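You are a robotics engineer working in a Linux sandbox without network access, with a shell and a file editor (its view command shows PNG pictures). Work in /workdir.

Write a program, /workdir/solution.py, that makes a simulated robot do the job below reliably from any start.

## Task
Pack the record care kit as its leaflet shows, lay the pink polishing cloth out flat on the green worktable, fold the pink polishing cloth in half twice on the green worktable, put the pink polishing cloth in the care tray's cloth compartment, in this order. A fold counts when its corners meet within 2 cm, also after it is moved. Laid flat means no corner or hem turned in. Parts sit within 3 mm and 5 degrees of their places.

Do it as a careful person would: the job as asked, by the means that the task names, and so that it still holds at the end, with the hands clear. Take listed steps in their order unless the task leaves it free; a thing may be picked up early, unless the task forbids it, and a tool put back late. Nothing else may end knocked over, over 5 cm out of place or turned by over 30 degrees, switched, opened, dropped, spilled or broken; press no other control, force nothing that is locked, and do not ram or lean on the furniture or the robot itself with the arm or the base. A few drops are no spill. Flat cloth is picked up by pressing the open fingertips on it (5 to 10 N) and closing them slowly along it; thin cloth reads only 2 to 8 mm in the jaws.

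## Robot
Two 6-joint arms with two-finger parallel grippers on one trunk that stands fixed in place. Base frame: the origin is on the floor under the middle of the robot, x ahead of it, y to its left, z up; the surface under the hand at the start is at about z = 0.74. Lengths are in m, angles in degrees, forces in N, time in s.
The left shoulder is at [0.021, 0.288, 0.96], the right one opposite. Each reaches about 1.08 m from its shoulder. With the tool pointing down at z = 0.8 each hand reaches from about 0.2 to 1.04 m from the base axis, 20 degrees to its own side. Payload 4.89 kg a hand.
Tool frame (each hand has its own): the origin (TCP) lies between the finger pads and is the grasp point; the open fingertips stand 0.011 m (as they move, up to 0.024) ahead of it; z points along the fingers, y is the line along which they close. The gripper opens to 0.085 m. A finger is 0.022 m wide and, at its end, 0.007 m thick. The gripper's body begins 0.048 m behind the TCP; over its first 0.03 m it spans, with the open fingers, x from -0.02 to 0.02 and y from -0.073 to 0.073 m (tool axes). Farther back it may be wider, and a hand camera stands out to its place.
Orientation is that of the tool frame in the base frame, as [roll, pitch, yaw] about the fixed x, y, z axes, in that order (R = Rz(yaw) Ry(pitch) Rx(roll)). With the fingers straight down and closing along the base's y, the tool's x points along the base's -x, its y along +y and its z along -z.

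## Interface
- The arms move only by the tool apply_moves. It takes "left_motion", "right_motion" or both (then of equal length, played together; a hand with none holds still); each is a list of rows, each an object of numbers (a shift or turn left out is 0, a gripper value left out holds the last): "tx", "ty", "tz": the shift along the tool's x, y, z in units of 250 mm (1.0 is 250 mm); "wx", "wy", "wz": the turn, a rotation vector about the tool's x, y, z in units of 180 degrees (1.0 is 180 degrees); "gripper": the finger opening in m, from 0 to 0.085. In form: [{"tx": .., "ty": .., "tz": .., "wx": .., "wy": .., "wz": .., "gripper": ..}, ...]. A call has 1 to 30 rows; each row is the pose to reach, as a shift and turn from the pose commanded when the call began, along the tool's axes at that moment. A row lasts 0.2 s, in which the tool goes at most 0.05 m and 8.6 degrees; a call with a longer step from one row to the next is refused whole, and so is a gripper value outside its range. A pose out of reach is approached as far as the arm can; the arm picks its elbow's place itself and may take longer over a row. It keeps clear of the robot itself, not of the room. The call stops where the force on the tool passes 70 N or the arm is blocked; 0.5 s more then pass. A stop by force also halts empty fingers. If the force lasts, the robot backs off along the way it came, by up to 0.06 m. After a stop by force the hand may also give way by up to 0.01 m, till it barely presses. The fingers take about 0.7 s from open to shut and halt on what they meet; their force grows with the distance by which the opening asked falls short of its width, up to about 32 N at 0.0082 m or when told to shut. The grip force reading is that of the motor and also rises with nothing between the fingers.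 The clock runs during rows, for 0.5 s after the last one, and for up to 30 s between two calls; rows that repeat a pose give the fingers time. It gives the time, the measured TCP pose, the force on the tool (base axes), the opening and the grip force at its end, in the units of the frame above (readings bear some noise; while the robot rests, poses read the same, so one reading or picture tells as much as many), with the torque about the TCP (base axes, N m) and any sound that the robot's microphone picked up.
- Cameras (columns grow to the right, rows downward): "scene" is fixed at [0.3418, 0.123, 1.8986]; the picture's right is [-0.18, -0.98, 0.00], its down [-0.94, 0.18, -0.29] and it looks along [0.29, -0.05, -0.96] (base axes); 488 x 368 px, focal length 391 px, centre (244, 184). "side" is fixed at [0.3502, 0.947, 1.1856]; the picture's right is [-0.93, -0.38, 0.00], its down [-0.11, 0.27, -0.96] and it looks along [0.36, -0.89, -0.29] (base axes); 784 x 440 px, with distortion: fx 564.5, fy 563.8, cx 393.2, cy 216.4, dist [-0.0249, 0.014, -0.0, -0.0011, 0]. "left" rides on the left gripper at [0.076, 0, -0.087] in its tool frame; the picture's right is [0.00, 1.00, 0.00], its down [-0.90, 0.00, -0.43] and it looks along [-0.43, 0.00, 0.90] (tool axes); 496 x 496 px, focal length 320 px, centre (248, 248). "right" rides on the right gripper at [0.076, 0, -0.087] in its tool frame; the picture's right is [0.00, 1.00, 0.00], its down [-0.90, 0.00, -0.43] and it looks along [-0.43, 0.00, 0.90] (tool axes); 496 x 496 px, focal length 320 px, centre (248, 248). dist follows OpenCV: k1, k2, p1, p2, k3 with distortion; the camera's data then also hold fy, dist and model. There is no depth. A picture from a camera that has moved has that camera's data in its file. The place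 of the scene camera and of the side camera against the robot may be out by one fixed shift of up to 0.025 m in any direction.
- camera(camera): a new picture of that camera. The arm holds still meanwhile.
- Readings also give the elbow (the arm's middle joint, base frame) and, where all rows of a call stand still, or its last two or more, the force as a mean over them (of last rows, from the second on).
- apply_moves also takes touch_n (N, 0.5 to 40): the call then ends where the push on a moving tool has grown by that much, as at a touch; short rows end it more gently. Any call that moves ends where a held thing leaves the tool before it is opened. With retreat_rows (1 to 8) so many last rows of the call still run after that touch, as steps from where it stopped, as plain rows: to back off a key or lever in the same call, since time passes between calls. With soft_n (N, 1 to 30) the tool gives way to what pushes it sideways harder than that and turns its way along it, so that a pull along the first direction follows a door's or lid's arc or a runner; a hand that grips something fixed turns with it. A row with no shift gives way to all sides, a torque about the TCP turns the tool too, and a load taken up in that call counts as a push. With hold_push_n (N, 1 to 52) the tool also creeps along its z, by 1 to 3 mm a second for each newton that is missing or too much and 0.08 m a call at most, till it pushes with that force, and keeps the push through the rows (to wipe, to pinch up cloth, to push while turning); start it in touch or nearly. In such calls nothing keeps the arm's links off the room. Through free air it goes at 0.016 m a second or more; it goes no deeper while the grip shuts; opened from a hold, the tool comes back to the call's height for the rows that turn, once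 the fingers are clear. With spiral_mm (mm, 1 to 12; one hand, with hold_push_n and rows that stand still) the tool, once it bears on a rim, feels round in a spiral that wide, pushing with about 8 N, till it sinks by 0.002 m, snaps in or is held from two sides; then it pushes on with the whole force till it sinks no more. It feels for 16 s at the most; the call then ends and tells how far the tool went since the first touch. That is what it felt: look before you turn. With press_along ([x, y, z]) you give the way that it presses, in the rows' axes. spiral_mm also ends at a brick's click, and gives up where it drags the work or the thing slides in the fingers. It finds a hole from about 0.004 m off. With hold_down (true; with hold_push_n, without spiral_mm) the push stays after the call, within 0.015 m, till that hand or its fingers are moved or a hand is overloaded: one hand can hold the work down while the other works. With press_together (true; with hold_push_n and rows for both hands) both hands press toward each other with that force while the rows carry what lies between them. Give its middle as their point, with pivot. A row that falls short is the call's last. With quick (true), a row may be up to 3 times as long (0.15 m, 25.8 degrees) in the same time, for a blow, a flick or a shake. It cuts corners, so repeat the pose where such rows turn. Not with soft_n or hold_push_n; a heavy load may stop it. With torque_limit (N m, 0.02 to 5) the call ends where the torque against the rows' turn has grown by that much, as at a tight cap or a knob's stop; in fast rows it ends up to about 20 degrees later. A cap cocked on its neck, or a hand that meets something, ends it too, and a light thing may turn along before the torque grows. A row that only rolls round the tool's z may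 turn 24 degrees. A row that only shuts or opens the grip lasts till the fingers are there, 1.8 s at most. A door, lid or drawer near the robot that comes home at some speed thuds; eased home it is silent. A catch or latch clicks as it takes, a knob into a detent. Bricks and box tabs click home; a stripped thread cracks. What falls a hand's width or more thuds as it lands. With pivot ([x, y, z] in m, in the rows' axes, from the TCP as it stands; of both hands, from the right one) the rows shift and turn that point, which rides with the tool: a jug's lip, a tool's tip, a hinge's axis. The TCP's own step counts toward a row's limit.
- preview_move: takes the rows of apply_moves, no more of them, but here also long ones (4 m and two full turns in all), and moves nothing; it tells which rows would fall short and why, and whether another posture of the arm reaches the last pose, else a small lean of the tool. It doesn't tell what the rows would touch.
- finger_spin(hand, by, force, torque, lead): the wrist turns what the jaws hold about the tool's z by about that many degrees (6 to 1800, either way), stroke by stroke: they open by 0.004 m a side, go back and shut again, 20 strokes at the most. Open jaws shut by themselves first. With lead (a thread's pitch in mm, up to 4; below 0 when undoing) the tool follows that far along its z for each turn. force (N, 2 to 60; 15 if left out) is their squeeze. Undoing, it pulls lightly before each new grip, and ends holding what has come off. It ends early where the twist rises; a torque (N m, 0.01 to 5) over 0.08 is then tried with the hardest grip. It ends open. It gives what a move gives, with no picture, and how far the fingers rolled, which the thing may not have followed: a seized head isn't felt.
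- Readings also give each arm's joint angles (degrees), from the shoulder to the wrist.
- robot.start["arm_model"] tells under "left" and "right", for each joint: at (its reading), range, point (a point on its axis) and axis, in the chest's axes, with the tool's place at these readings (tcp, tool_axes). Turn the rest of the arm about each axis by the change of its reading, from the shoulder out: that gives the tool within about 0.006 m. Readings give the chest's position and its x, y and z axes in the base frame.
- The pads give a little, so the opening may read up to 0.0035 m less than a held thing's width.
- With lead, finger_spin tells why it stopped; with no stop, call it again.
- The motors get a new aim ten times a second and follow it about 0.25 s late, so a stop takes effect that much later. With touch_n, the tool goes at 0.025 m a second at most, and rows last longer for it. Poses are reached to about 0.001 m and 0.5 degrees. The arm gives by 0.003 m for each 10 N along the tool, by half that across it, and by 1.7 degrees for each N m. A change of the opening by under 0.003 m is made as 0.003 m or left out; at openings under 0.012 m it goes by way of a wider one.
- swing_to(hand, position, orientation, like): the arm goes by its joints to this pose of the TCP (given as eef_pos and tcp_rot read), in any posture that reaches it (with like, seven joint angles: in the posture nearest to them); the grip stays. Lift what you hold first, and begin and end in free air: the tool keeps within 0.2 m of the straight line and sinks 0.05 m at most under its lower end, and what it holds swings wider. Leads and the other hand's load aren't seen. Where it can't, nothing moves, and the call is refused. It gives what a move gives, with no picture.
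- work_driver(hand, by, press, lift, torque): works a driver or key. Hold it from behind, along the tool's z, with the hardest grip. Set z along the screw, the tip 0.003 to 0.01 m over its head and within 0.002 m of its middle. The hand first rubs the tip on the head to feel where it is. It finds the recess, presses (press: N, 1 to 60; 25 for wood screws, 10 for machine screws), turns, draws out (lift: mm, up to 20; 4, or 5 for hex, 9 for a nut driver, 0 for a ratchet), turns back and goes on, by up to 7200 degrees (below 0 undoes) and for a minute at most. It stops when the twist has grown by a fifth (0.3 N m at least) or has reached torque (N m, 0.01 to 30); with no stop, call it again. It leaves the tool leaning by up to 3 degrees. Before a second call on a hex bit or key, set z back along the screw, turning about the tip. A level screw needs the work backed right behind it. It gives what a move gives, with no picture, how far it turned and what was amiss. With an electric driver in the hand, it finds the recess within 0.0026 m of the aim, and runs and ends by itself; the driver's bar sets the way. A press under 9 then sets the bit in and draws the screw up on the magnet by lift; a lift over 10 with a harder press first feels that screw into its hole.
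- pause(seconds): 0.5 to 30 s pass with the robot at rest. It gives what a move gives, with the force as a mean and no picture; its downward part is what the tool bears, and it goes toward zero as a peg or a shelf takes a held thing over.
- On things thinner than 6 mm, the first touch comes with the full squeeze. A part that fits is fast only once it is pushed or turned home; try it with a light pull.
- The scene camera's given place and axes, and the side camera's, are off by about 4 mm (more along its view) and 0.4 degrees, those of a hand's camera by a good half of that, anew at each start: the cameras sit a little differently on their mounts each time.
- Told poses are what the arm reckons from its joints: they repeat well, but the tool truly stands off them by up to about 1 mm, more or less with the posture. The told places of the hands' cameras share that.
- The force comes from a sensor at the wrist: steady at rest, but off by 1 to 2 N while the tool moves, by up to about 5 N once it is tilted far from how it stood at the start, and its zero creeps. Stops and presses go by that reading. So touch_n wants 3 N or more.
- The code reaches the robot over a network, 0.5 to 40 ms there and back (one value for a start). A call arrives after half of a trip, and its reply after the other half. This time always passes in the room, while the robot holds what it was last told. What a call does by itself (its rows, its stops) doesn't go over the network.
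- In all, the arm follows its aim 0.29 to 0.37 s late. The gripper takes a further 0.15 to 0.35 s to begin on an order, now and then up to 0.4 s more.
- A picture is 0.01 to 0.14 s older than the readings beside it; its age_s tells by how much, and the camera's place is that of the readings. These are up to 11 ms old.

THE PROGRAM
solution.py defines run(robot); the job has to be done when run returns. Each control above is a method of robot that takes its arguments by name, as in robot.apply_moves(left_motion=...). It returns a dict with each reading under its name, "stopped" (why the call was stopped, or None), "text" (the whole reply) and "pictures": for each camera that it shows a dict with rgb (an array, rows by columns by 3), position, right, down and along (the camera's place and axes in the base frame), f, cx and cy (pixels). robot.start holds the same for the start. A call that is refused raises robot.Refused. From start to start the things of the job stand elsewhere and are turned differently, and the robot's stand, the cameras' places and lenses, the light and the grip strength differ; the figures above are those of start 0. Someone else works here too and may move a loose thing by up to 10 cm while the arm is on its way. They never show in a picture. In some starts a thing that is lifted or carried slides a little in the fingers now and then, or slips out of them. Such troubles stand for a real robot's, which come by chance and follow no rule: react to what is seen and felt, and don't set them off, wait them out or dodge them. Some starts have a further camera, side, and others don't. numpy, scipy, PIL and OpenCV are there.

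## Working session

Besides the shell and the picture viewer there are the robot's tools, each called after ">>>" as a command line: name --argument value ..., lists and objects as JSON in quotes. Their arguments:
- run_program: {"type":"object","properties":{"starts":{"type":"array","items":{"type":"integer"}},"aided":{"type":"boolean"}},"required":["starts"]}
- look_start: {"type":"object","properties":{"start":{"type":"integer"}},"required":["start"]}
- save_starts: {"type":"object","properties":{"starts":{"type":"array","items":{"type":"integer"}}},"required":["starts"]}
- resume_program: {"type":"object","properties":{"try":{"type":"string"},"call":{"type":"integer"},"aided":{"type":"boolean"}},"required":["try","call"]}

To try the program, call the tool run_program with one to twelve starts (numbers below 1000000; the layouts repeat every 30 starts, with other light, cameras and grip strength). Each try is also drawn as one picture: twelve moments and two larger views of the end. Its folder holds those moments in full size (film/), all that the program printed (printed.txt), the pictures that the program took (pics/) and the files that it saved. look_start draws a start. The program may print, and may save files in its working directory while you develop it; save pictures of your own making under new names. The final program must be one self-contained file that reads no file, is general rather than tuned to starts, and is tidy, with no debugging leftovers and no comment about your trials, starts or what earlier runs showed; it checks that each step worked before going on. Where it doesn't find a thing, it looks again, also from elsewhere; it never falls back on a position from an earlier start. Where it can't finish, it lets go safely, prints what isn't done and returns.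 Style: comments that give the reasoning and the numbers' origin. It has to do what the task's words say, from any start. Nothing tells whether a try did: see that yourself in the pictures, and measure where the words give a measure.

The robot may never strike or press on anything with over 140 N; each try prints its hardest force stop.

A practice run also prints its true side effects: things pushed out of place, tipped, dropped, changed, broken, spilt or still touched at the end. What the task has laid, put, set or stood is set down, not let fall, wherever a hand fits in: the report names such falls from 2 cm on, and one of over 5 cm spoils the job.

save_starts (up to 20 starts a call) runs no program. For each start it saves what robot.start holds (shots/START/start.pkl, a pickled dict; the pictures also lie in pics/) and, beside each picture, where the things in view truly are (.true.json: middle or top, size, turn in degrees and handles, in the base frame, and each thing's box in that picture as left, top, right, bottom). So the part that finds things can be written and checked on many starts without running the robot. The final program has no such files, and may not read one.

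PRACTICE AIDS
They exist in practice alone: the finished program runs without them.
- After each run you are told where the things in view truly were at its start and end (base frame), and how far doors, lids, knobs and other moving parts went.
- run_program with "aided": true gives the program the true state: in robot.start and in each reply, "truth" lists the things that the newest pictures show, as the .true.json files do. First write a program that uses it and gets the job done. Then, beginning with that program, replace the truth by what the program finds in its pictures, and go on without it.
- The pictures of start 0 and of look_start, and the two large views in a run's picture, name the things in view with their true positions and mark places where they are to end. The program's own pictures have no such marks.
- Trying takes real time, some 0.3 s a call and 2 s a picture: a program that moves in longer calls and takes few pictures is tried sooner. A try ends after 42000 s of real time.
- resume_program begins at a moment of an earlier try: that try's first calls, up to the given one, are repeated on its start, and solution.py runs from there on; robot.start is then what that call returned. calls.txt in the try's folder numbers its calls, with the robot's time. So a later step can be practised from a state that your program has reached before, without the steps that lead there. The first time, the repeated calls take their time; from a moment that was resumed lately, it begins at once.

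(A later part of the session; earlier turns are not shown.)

```bash
cd /workdir && cat src/66_fold.py
```

```text
# ------------------------------------------------------------------------------------------------
# Folding and stowing the cloth
# ------------------------------------------------------------------------------------------------

FOLD_OPENINGS = (0.046, 0.054, 0.040)   # narrower jaws raise no pleat, much wider ones a flat-topped one
STRIP_OPENINGS = [0.060, 0.068]         # the pleat has to be so high that its inner layer reaches the pads
STRIP_HEADING = 15                      # nearer to straight ahead, the two wrists would meet
HALF_HANG = 0.113                       # how far half the cloth hangs below the fingertips, less the pleat
LEAD = 30                               # the hands' lean into the way they go as they lay a fold down
EDGE_PINCHES = ((0.012, 0.050), (0.015, 0.060))
STOW_REACH = 0.036                      # the held place ends this far beyond the compartment's middle
STOW = dict(edge="right", low=False)
FOLD_TRIES = 5


def lies_folded(cloth, length):
    """Whether the outline is that of a neat fold, half the cloth's side wide and that long.

    A fold's bulge and the blur add some 5 mm to each span; layers that miss each other add their offset.
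    """
    excess = cloth.spans() - [CLOTH_SIDE / 2, length]
    return (excess.min() > -0.015 and excess.max() < 0.018 and cloth.sides().min() > CLOTH_SIDE / 2 - 0.018
            and cloth.area > 0.9 * length * CLOTH_SIDE / 2)


class Folder(Flattener):
    """Folds the flat cloth twice and lays it into the tray."""

    def lay_doubled(self, heading, new_heading, way, end, hang, drag):
        """Lift the cloth by the two ends of the fold to be, turn it, and lay it down with that fold at `end`.

        Its halves hang alike, so their corners meet without being aimed at. They flare by some 25 mm, which
        the lean and the drag take out of the half that comes to lie underneath.
        """
        tips = np.array([self.tip(hand)[:2] for hand in HANDS])
        middle, start, tracks = tips.mean(0), end - (hang + drag) * way, {}
        for hand, side in SIDES.items():
            tracks[hand] = []
            for share in np.linspace(0, 1, 6):
                turn = share * (new_heading - heading)
                point = middle + share * (start - middle) + side[1] * dist(*tips) / 2 * toward(heading + turn)
                tracks[hand].append(self.reaching(hand, level(point, TABLE_Z + hang + 0.022),
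                                                  self.yaw(hand) + turn, self.lean(hand) + share * LEAD * way))
        self.place = end - 0.06 * way
        if self.arms.move(step=0.03, settle=2, **tracks):
            self.drape(HANDS, way, trailing(hang, drag), LEAD)

    def fold_once(self, cloth):
        """Double the cloth from the middles of its side hems, into a strip that points at the robot."""
        outs = {hand: cloth.axis(side) for hand, side in SIDES.items()}
        heading, way = bearing(outs["left"]), toward(STRIP_HEADING - 90)
        points = {hand: cloth.edge(out) - 0.010 * out for hand, out in outs.items()}
        if self.take(**{hand: self.pinches(hand, heading, [(points[hand], opening) for opening in FOLD_OPENINGS])
                        for hand in HANDS}):
            self.lay_doubled(heading, STRIP_HEADING, way, self.spot + 0.05 * way, HALF_HANG, drag=0.075)
        self.let_go(*HANDS)

    def fold_twice(self, cloth):
        """Double the strip from the middles of its long sides: its fold on the right, its hems on the left.

        The pads overhang the edges, so that both layers rise. The right hand leans off to leave the wrists room.
        """
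        out = cloth.axis(LEFT)
        heading, way = bearing(out), left_of(out)
        hems, fold = cloth.edge(out) - 0.006 * out, cloth.edge(-out) + 0.009 * out
        left = self.pinches("left", heading - 180, [(hems, opening) for opening in STRIP_OPENINGS])
        right = self.pinches("right", heading, [(fold, opening) for opening in STRIP_OPENINGS], -5 * out)
        if self.take({"firmly": True}, left=left, right=right):
            hang = HALF_HANG - (STRIP_OPENINGS[0] - FOLD_OPENINGS[0]) / 2
            self.lay_doubled(heading, heading, way, self.spot + 0.075 * way, hang, drag=0.125)
        self.let_go(*HANDS)

    @property
    def bay(self):
        return apply(self.bench.tray, [CLOTH_BAY[0], 0, 0])[:2]

    def plan_stowing(self, edge, out):
        """A hand, its pinches, its yaw and its turn, and the way along which it lays the cloth into the tray."""
        to_foam = unit(self.bench.tray[:2, 3] - self.bay)
        ways = sorted((to_foam, left_of(to_foam), -left_of(to_foam)), key=lambda way: way @ (LEFT - 0.3 * AHEAD))
        for way, hand in itertools.product(ways, ("right", "left")):
            turn, end = wrap(bearing(way) - bearing(out)), self.bay + STOW_REACH * way
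            for yaw in self.yaws_for(hand, edge, bearing(out) + 90, end, turn):
                # The hand leans so that one finger stands on the table and the other on the four layers.
                pinches = self.pinches(hand, yaw, [(edge - depth * out, opening) for depth, opening in EDGE_PINCHES], 4 * out)
                released = with_tip(level(end + 0.012 * way, POCKET_FLOOR + 0.006), yaw + turn)
                if pinches and self.is_clear(hand, released, 0.030):
                    return hand, pinches, yaw, turn, way
        return None

    def stow(self, cloth):
        """Take the folded cloth by the middle of its closed side, and trail it over the rim into its compartment."""
        out = cloth.axis(-LEFT if STOW["edge"] == "right" else -AHEAD)
        plan = self.plan_stowing(cloth.edge(out), out)
        if plan is None:
            return
        hand, pinches, yaw, turn, way = plan
        if self.take({"drift": -out}, **{hand: pinches}):
            start = self.tip(hand)[:2]
            if STOW["low"]:
                entry = self.bay - 0.17 * way
                swerve = np.clip(wrap(bearing(entry - start) - bearing(out)), -50, 50) * (dist(entry, start) > 0.05)
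                path = [self.reaching(hand, level(start + 0.25 * (entry - start), TABLE_Z + 0.03), yaw + swerve),
                        self.reaching(hand, level(start + 0.8 * (entry - start), TABLE_Z + 0.045), yaw + swerve)]
                marks = [(-0.15, 0.055), (-0.10, 0.062)]
            else:
                path = [self.reaching(hand, level(start - back * out, TABLE_Z + z), yaw) for back, z in ((0.0, 0.05), (0.02, 0.125))]
                marks = [(-0.15, 0.125), (-0.085, 0.090)]
            path += [self.reaching(hand, level(self.bay + run * way, TABLE_Z + z), yaw + turn)
                     for run, z in marks + [(-0.03, 0.055), (0.015, 0.032), (STOW_REACH, POCKET_FLOOR - TABLE_Z + 0.006)]]
            if self.arms.move(step=0.022, **{hand: path[:-3]}):
                self.midway(hand)
                if self.arms.move(step=0.018, settle=1, **{hand: path[-3:]}):
                    self.midway(hand)
                    self.arms.play({hand: [shifted(self.arms.aim[hand], level(run * way)) for run in (0, 0.004, 0.008, 0.012, 0.012)]},
                                   {hand: [0.016, 0.023, 0.030, None, None]})
                    self.place = self.bay
        self.let_go(hand)

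    def midway(self, hand):
        pass

    def fold(self, cloth):
        """Fold the flat cloth twice; returns its outline, or None if a fold isn't neat."""
        for step, length, z in ((self.fold_once, CLOTH_SIDE, 0.002), (self.fold_twice, CLOTH_SIDE / 2, 0.004)):
            before = cloth.area
            for _ in range(3):
                step(cloth)
                cloth = self.see((0.34, 0.42, 0.48), TABLE_Z + z)
                if cloth.area < 0.95 * before:      # else the hands missed it, and it lies as it did
                    break
            if not lies_folded(cloth, length):
                return None
        return cloth

    def put_away(self, cloth):
        """Stow the folded cloth, and tell whether it then lies in its compartment, still folded."""
        for _ in range(3):
            self.bench.track_tray([self.view_of(self.bench.tray[:2, 3], 0.36)])
            self.stow(cloth)
            cloth = self.see((0.30, 0.40), POCKET_FLOOR + 0.004)
            if self.ground_at(cloth.middle) > TABLE_Z:
                break
            cloth = Outline.find(cloth.view, TABLE_Z + 0.004)
            if not lies_folded(cloth, CLOTH_SIDE / 2):
                return False
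        self.bench.track_tray([self.view_of(self.bench.tray[:2, 3], 0.36)])
        points = apply(inverse(self.bench.tray), np.insert(cloth.points, 2, 0, axis=1)) - [CLOTH_BAY[0], 0, 0]
        # Laying it down leaves a wave or two in it, so its outline is less even than on the table.
        return outside(CLOTH_BAY[1], points).max() < 0.002 and abs(cloth.spans() - CLOTH_SIDE / 2).max() < 0.027

    def finish(self):
        """Lay flat, fold and stow; whatever goes amiss on the way, the cloth is laid flat again."""
        self.survey()
        for _ in range(FOLD_TRIES):
            cloth = self.fold(self.lay_flat())
            if cloth and self.put_away(cloth):
                return
        raise GiveUp("the cloth does not lie neatly folded in its compartment")
```

```bash
cd /workdir && cat src/62_hands.py src/90_run.py
```

```text
# ------------------------------------------------------------------------------------------------
# Handling cloth
# ------------------------------------------------------------------------------------------------

AHEAD, LEFT = np.eye(2)
SIDES = {"left": LEFT, "right": -LEFT}
ASIDE = {"left": tool([0.42, 0.62, 1.02]), "right": tool([0.45, -0.30, 1.02])}
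LIGHT_PRESS = 7.0                   # the middle of what the job's notes give for a pinch
FIRM_PRESS = 17.0
CLOSING_STEP = 0.012
GIVE = 0.00038                      # per newton: the arm's 0.3 mm, and a little for pads and cloth
FULL_STRETCH = 0.98                 # beyond this the elbow is so straight that moves fall short

# A way to take the cloth: the tool's pose with its fingertips on the ground, and the opening it starts from.
Pinch = collections.namedtuple("Pinch", "frame opening")


def level(vector, z=0.0):
    return np.array([*vector[:2], z])


def tip_of(frame):
    return apply(frame, [0, 0, fingertip(0.0)])


def with_tip(point, yaw=0.0, lean=(0.0, 0.0)):
    """Like tool(), but with the shut fingertips at the point."""
    frame = tool(np.zeros(3), yaw, lean)
    return shifted(frame, point - tip_of(frame))


def pinch_at(point, yaw, opening, lean, ground):
    rotation = tool(np.zeros(3), yaw, lean)[:3, :3]
    rise = abs(rotation[2, :2]) @ [0.011, opening / 2 + 0.007]
    return Pinch(pose(level(point, ground + rise) - rotation[:, 2] * fingertip(opening), rotation), opening)


def trailing(length, drag, low=0.006):
    """Marks for laying down a cloth that hangs that far, and dragging it on by that much.

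    A cloth dragged over the ground sags so that it spans about 1 - height^2 of its length. On that
    parabola it stays taut: its lower edge trails instead of being tucked under, and it doesn't arch.
    """
    return [(low + (length - low) * height, (length + drag - 0.012) * (1 - height ** 2))
            for height in np.linspace(1, 0, 11)] + [(low, length + drag)]


class ClothHands:
    """Looks at the cloth, takes it, lays it and lets it go."""

    def __init__(self, bench):
        self.bench, self.arms = bench, bench.arms
        self.plan = Plan((0.15, -0.30), (1.15, 0.80), 0.005)
        self.bare = None            # the cells of the plan where nothing but the cloth lies on the table
        self.far_x = None           # where the shelf begins
        self.spot = None            # the middle of the place where the cloth is laid out
        self.place = None           # where it was last seen or laid

    def rise(self):
        # An arm that is folded up close to the trunk only comes free forward.
        for ahead in (0.0, 0.06):
            low = {hand: at_height(shifted(frame, level(ahead * AHEAD)), SAFE_Z)
                   for hand, frame in self.arms.aim.items() if frame[2, 3] < SAFE_Z - 0.005}
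            if low:
                self.arms.move(**low)

    def aside(self, hand):
        """Out of the other hand's way and view. If that one bars the way, it goes first."""
        for mover in (hand, OTHER[hand], hand):
            if dist(self.arms.aim[hand][:3, 3], ASIDE[hand][:3, 3]) > 0.05:
                self.arms.travel(**{mover: ASIDE[mover]})

    def view_of(self, point, height, stances=(("right", 0), ("right", -115), ("left", 0), ("left", 90))):
        """A view from above by the first hand and yaw that reach; the right camera is the calibrated one."""
        for hand, yaw in stances:
            frame = overlook(point, height, yaw)
            if self.arms.stretch(hand, frame) < FULL_STRETCH:
                break
        self.rise()
        self.aside(OTHER[hand])
        self.arms.travel(grip={hand: WIDE_OPEN}, **{hand: frame})
        return self.bench.look(hand)

    def survey(self):
        """Map the bare table left of the tray, and choose a spot with room that both hands reach."""
        bare = np.zeros(self.plan.shape, bool)
        for point in ((0.55, 0.10), (0.70, 0.25), (0.66, 0.46)):
            view = self.view_of(point, 0.46, [("left", 90)])
            image, seen = self.plan.straighten(view, np.maximum(view.odds("table"), pink_in(view)), TABLE_Z)
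            bare |= seen & (image > 0.5)
            cloth = Outline.find(view)
            self.place = cloth.middle if cloth else self.place
        self.bare = ndimage.binary_opening(ndimage.binary_fill_holes(ndimage.binary_closing(bare, iterations=2)),
                                           iterations=3)
        if not self.bare.any():
            raise GiveUp("no bare table was found for the cloth")
        # The shelf overhangs the table's far edge by 50 mm.
        self.far_x = self.plan.points[self.bare][:, 0].max() - 0.06
        free = self.bare & (self.plan.points[..., 0] < self.far_x - 0.03)
        for part, frame in self.bench.places().items():
            # A hand's camera sticks out by 0.1 m, low enough to meet a bottle.
            free &= dist(self.plan.points, part.middle(frame)[:2]) > part.radius + 0.07 * (part.height > 0.05)
        room = ndimage.distance_transform_cdt(np.pad(free, 1))[1:-1, 1:-1] * self.plan.cell
        # 50 mm all round the flat cloth is enough. Of such places the one toward the right arm is taken.
        merit = 10 * np.minimum(room, CLOTH_SIDE / 2 + 0.05) - dist(self.plan.points, [0.58, 0.0])
        self.spot = self.plan.place(np.unravel_index(merit.argmax(), merit.shape))

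    def see(self, heights=(0.40, 0.44, 0.48), z=TABLE_Z + 0.002):
        """The cloth's whole outline. If it isn't where it was, the table is searched."""
        aims = [self.spot + shift for shift in ([0, 0], [0.15, 0.2], [-0.1, 0.2], [0, -0.3], [0, -0.6])]
        for aim in aims if self.place is None else [self.place] + aims:
            for height in heights:
                aim = np.array([np.clip(aim[0], 0.42, min(self.far_x - 0.12, 0.86)), aim[1]])
                cloth = Outline.find(self.view_of(aim, height), z)
                if cloth is None:
                    break
                aim = self.place = cloth.middle
                if cloth.real.all():
                    break
            if cloth is not None:
                return cloth
        raise GiveUp("the cloth was not found")

    def ground_at(self, point):
        """The height of what lies under the cloth there."""
        if outside(TRAY_SIZE, apply(inverse(self.bench.tray), level(point))) < 0:
            return POCKET_FLOOR
        return TABLE_Z if self.plan.read(self.bare, point) > 0.5 else BOARD_Z

    def is_clear(self, hand, frame, opening):
        """Whether the arm reaches this pose, and the hand there is clear of all but the table and the cloth."""
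        points = apply(frame, hand_points(opening)) + 0.005 * UP
        low = points[points[:, 2] < BOARD_Z, :2]
        return (self.arms.stretch(hand, frame) < FULL_STRETCH and dist(frame[:2, 3], self.arms.axis[hand]) > 0.29
                and all(self.plan.read(self.bare, point) > 0.5 for point in low[::5])
                and points[:, 0].max() < self.far_x and self.bench.clearance(points) > 0.003)

    def pinches(self, hand, yaw, ways, roll=(0.0, 0.0), ground=TABLE_Z):
        """A pinch for each (point, opening), leaning along the pads if reach or room ask for it; or None."""
        for lean in (0, 8, -8, 16, -16, 24, -24):
            pinches = [pinch_at(point, yaw, opening, roll + lean * toward(yaw), ground) for point, opening in ways]
            if all(self.is_clear(hand, *pinch) for pinch in pinches):
                return pinches
        return None

    def reaching(self, hand, point, yaw, lean=(0.0, 0.0)):
        """The pose with the fingertips at the point, leaning toward the arm's shoulder as far as its reach needs."""
        for angle in range(0, 42, 2):
            frame = with_tip(point, yaw, lean + angle * unit(self.arms.axis[hand] - point[:2]))
            if self.arms.stretch(hand, frame) < FULL_STRETCH - 0.01:
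                break
        return frame

    def yaws_for(self, hand, point, yaw, goal, turn):
        """Those of the jaws' two like yaws from which the wrist can go on to the goal, turning that much."""
        slack, slack_later = self.arms.slack_yaw(hand, point), self.arms.slack_yaw(hand, goal)
        options = slack + wrap(yaw + np.array([0, 180]) - slack)
        return [option for option in options
                if max(abs(option - slack), abs(option + turn - slack_later)) < WRIST_RANGE - 10]

    def tip(self, hand):
        return tip_of(self.arms.aim[hand])

    def yaw(self, hand):
        return self.arms.split(hand, self.arms.aim[hand])[1]

    def lean(self, hand):
        return -left_of(np.degrees(self.arms.split(hand, self.arms.aim[hand])[0][:2]))

    def holds(self, *hands):
        """Empty jaws shut to 0.4 mm or less; cloth keeps them 0.7 mm apart or more."""
        return all(0.0006 < self.arms.gap(hand) < 0.016 for hand in hands)

    def approach(self, **pinches):
        """Bring the hands over these pinches; a hand that has none makes way."""
        self.rise()
        if len(pinches) == 1:
            self.aside(OTHER[next(iter(pinches))])
        else:
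            # A hand that is over the cloth makes way first, so that the two come in from their own sides.
            self.arms.travel(**{hand: shifted(pinches[hand].frame, level(0.08 * SIDES[hand], 0.16)) for hand in HANDS})
        return self.arms.travel(grip={hand: pinch.opening for hand, pinch in pinches.items()},
                                **{hand: shifted(pinch.frame, 0.10 * UP) for hand, pinch in pinches.items()})

    def set_down(self, **pinches):
        """Lower the open fingertips till they all but touch."""
        def above(hand, height):
            return shifted(pinches[hand].frame, height * UP)

        return (self.arms.move(grip={hand: pinch.opening for hand, pinch in pinches.items()}, settle=2,
                               **{hand: above(hand, 0.03) for hand in pinches})
                and self.arms.play({hand: [above(hand, height) for height in (0.015, 0.006, 0.003, 0.003)]
                                    for hand in pinches}))

    def lift(self, hands, height):
        return self.arms.move(settle=1, **{hand: shifted(self.arms.pose(hand), height * UP) for hand in hands})

    def press(self, hands, force):
        """Bear down steadily, by aiming as much lower as the arm gives. hold_push_n hunts at such forces."""
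        for _ in range(3):
            missing = {hand: force - self.arms.force(hand)[2] for hand in hands}
            if max(map(abs, missing.values())) > 2.0:
                self.arms.play({hand: [shifted(self.arms.aim[hand], -GIVE * missing[hand] * UP)] * 3
                                for hand in hands}, sprung=True)

    def close(self, hands, firmly=False, drift=(0.0, 0.0)):
        """Press with the open fingertips, and close them in steps.

        Pressed firmly, a lower layer is gathered as much as the upper one. With a drift, the hand follows
        the closing that way, so that the finger on that side stays where it is.
        """
        # Cloth that slides from under a finger ends the call, so it is taken up again where it stopped.
        for _ in range(3):
            if firmly:
                self.press(hands, FIRM_PRESS)
            count = max(5, round(max(map(self.arms.gap, hands)) / CLOSING_STEP * (2 if any(drift) else 1)))
            tracks, steps = {}, {}
            for hand in hands:
                gaps = np.linspace(self.arms.gap(hand), 0, count + 1)
                steps[hand] = [None] * 3 + list(gaps[1:] * (gaps[1:] > 0.012))
                tracks[hand] = [self.arms.aim[hand]] * (3 + count)
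                if firmly or any(drift):
                    # The fingers begin a row later than the arm, and their tips advance as they close.
                    steps[hand] += [None] * 3
                    tracks[hand] = [shifted(self.arms.aim[hand], level((gaps[0] - gap) / 2 * np.array(drift),
                                                                       firmly * 0.6 * (fingertip(gap) - fingertip(gaps[0]))))
                                    for gap in np.pad(np.maximum(gaps, 0.006), (3, 2), "edge")]
            self.arms.play(tracks, steps, **{"sprung": True} if firmly else {"hold_push_n": LIGHT_PRESS})
            if not self.arms.reply["stopped"]:
                break
        # Friction on the table may stall the fingers; they finish as the hand comes off it.
        self.lift(hands, 0.010)

    def take(self, manner=None, **choices):
        """Each hand tries its list of pinches till it has cloth; tell whether all then have."""
        if not all(choices.values()) or not self.approach(**{hand: pinches[0] for hand, pinches in choices.items()}):
            return False
        for pinches in zip(*choices.values()):
            empty = {hand: pinch for hand, pinch in zip(choices, pinches) if not self.holds(hand)}
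            if self.set_down(**empty):
                self.close(empty, **manner or {})
            if self.holds(*choices):
                return True
        return False

    def drape(self, hands, way, marks, lean=0.0, ground=TABLE_Z, **pace):
        """Lower what hangs from the hands while they move that way, so that it lies out behind them.

        The marks give the fingertips' height over the ground and the way they have gone by then.
        A hand that is lower than the other stays that much lower.
        """
        tracks, top = {}, max(self.tip(hand)[2] for hand in hands)
        for hand in hands:
            start, yaw = self.tip(hand) + (ground - top) * UP, self.yaw(hand)
            splay = left_of(way) * (self.lean(hand) @ left_of(way))
            tracks[hand] = [self.reaching(hand, start + level(way * run, height), yaw, splay + lean * way)
                            for height, run in marks]
        return self.arms.move(**{"step": 0.035, **pace}, **tracks) and self.holds(*hands)

    def unpinch(self, hands, opening):
        """Open the fingers while they press, which draws the pinched pleat flat again."""
        openings = [None] * 3 + list(np.linspace(0.016, opening, 4))
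        self.arms.play({hand: [backed_off(self.arms.aim[hand], fingertip(gap or 0.0) - fingertip(0.0)) for gap in openings]
                        for hand in hands}, {hand: openings for hand in hands}, hold_push_n=4.0)

    def let_go(self, *hands):
        """Open close over the ground, and draw the fingers out along their length."""
        for _ in range(4):
            heights = {hand: self.tip(hand)[2] - self.ground_at(self.tip(hand)[:2]) for hand in hands if self.holds(hand)}
            high = {hand: shifted(self.arms.aim[hand], (0.015 - height) * UP) for hand, height in heights.items() if height > 0.028}
            if high:
                self.arms.move(step=0.025, **high)
        self.arms.set_grip(**{hand: max(self.arms.gap(hand), 0.022) for hand in hands})
        self.arms.move(step=0.025, **{hand: backed_off(self.arms.aim[hand], 0.05) for hand in hands})

# ------------------------------------------------------------------------------------------------
# The job
# ------------------------------------------------------------------------------------------------

def stand_clear(packer, folder):
    """Set down whatever is held, and take both hands up."""
    if packer.part is not None and packer.holding():
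        try:
            packer.set_down()
        except GiveUp:
            # With no free place for it, the part goes down where the hand is.
            packer.arms.move(right=at_height(packer.arms.aim["right"], TABLE_Z), step=0.005, options={"touch_n": 4})
            packer.let_go(packer.width + RELEASE)
    holding = [hand for hand in HANDS if folder.holds(hand)]
    if holding and folder.bare is not None:
        folder.let_go(*holding)
    folder.rise()


def run(robot):
    bench = Bench(robot)
    packer, folder = Packer(bench), Folder(bench)
    undone = ["packing the kit", "laying the cloth flat, folding it and stowing it"]
    try:
        bench.take_stock()
        packer.pack_all()
        undone.pop(0)
        folder.finish()
        undone = ["the last check of the kit"]
        packer.pack_all()
        print("The kit is packed, and the cloth lies folded twice in its compartment.")
    except (GiveUp, robot.Refused) as trouble:
        print(f"Stopped, because {trouble}. Not done: {'; '.join(undone)}.")
    stand_clear(packer, folder)
```

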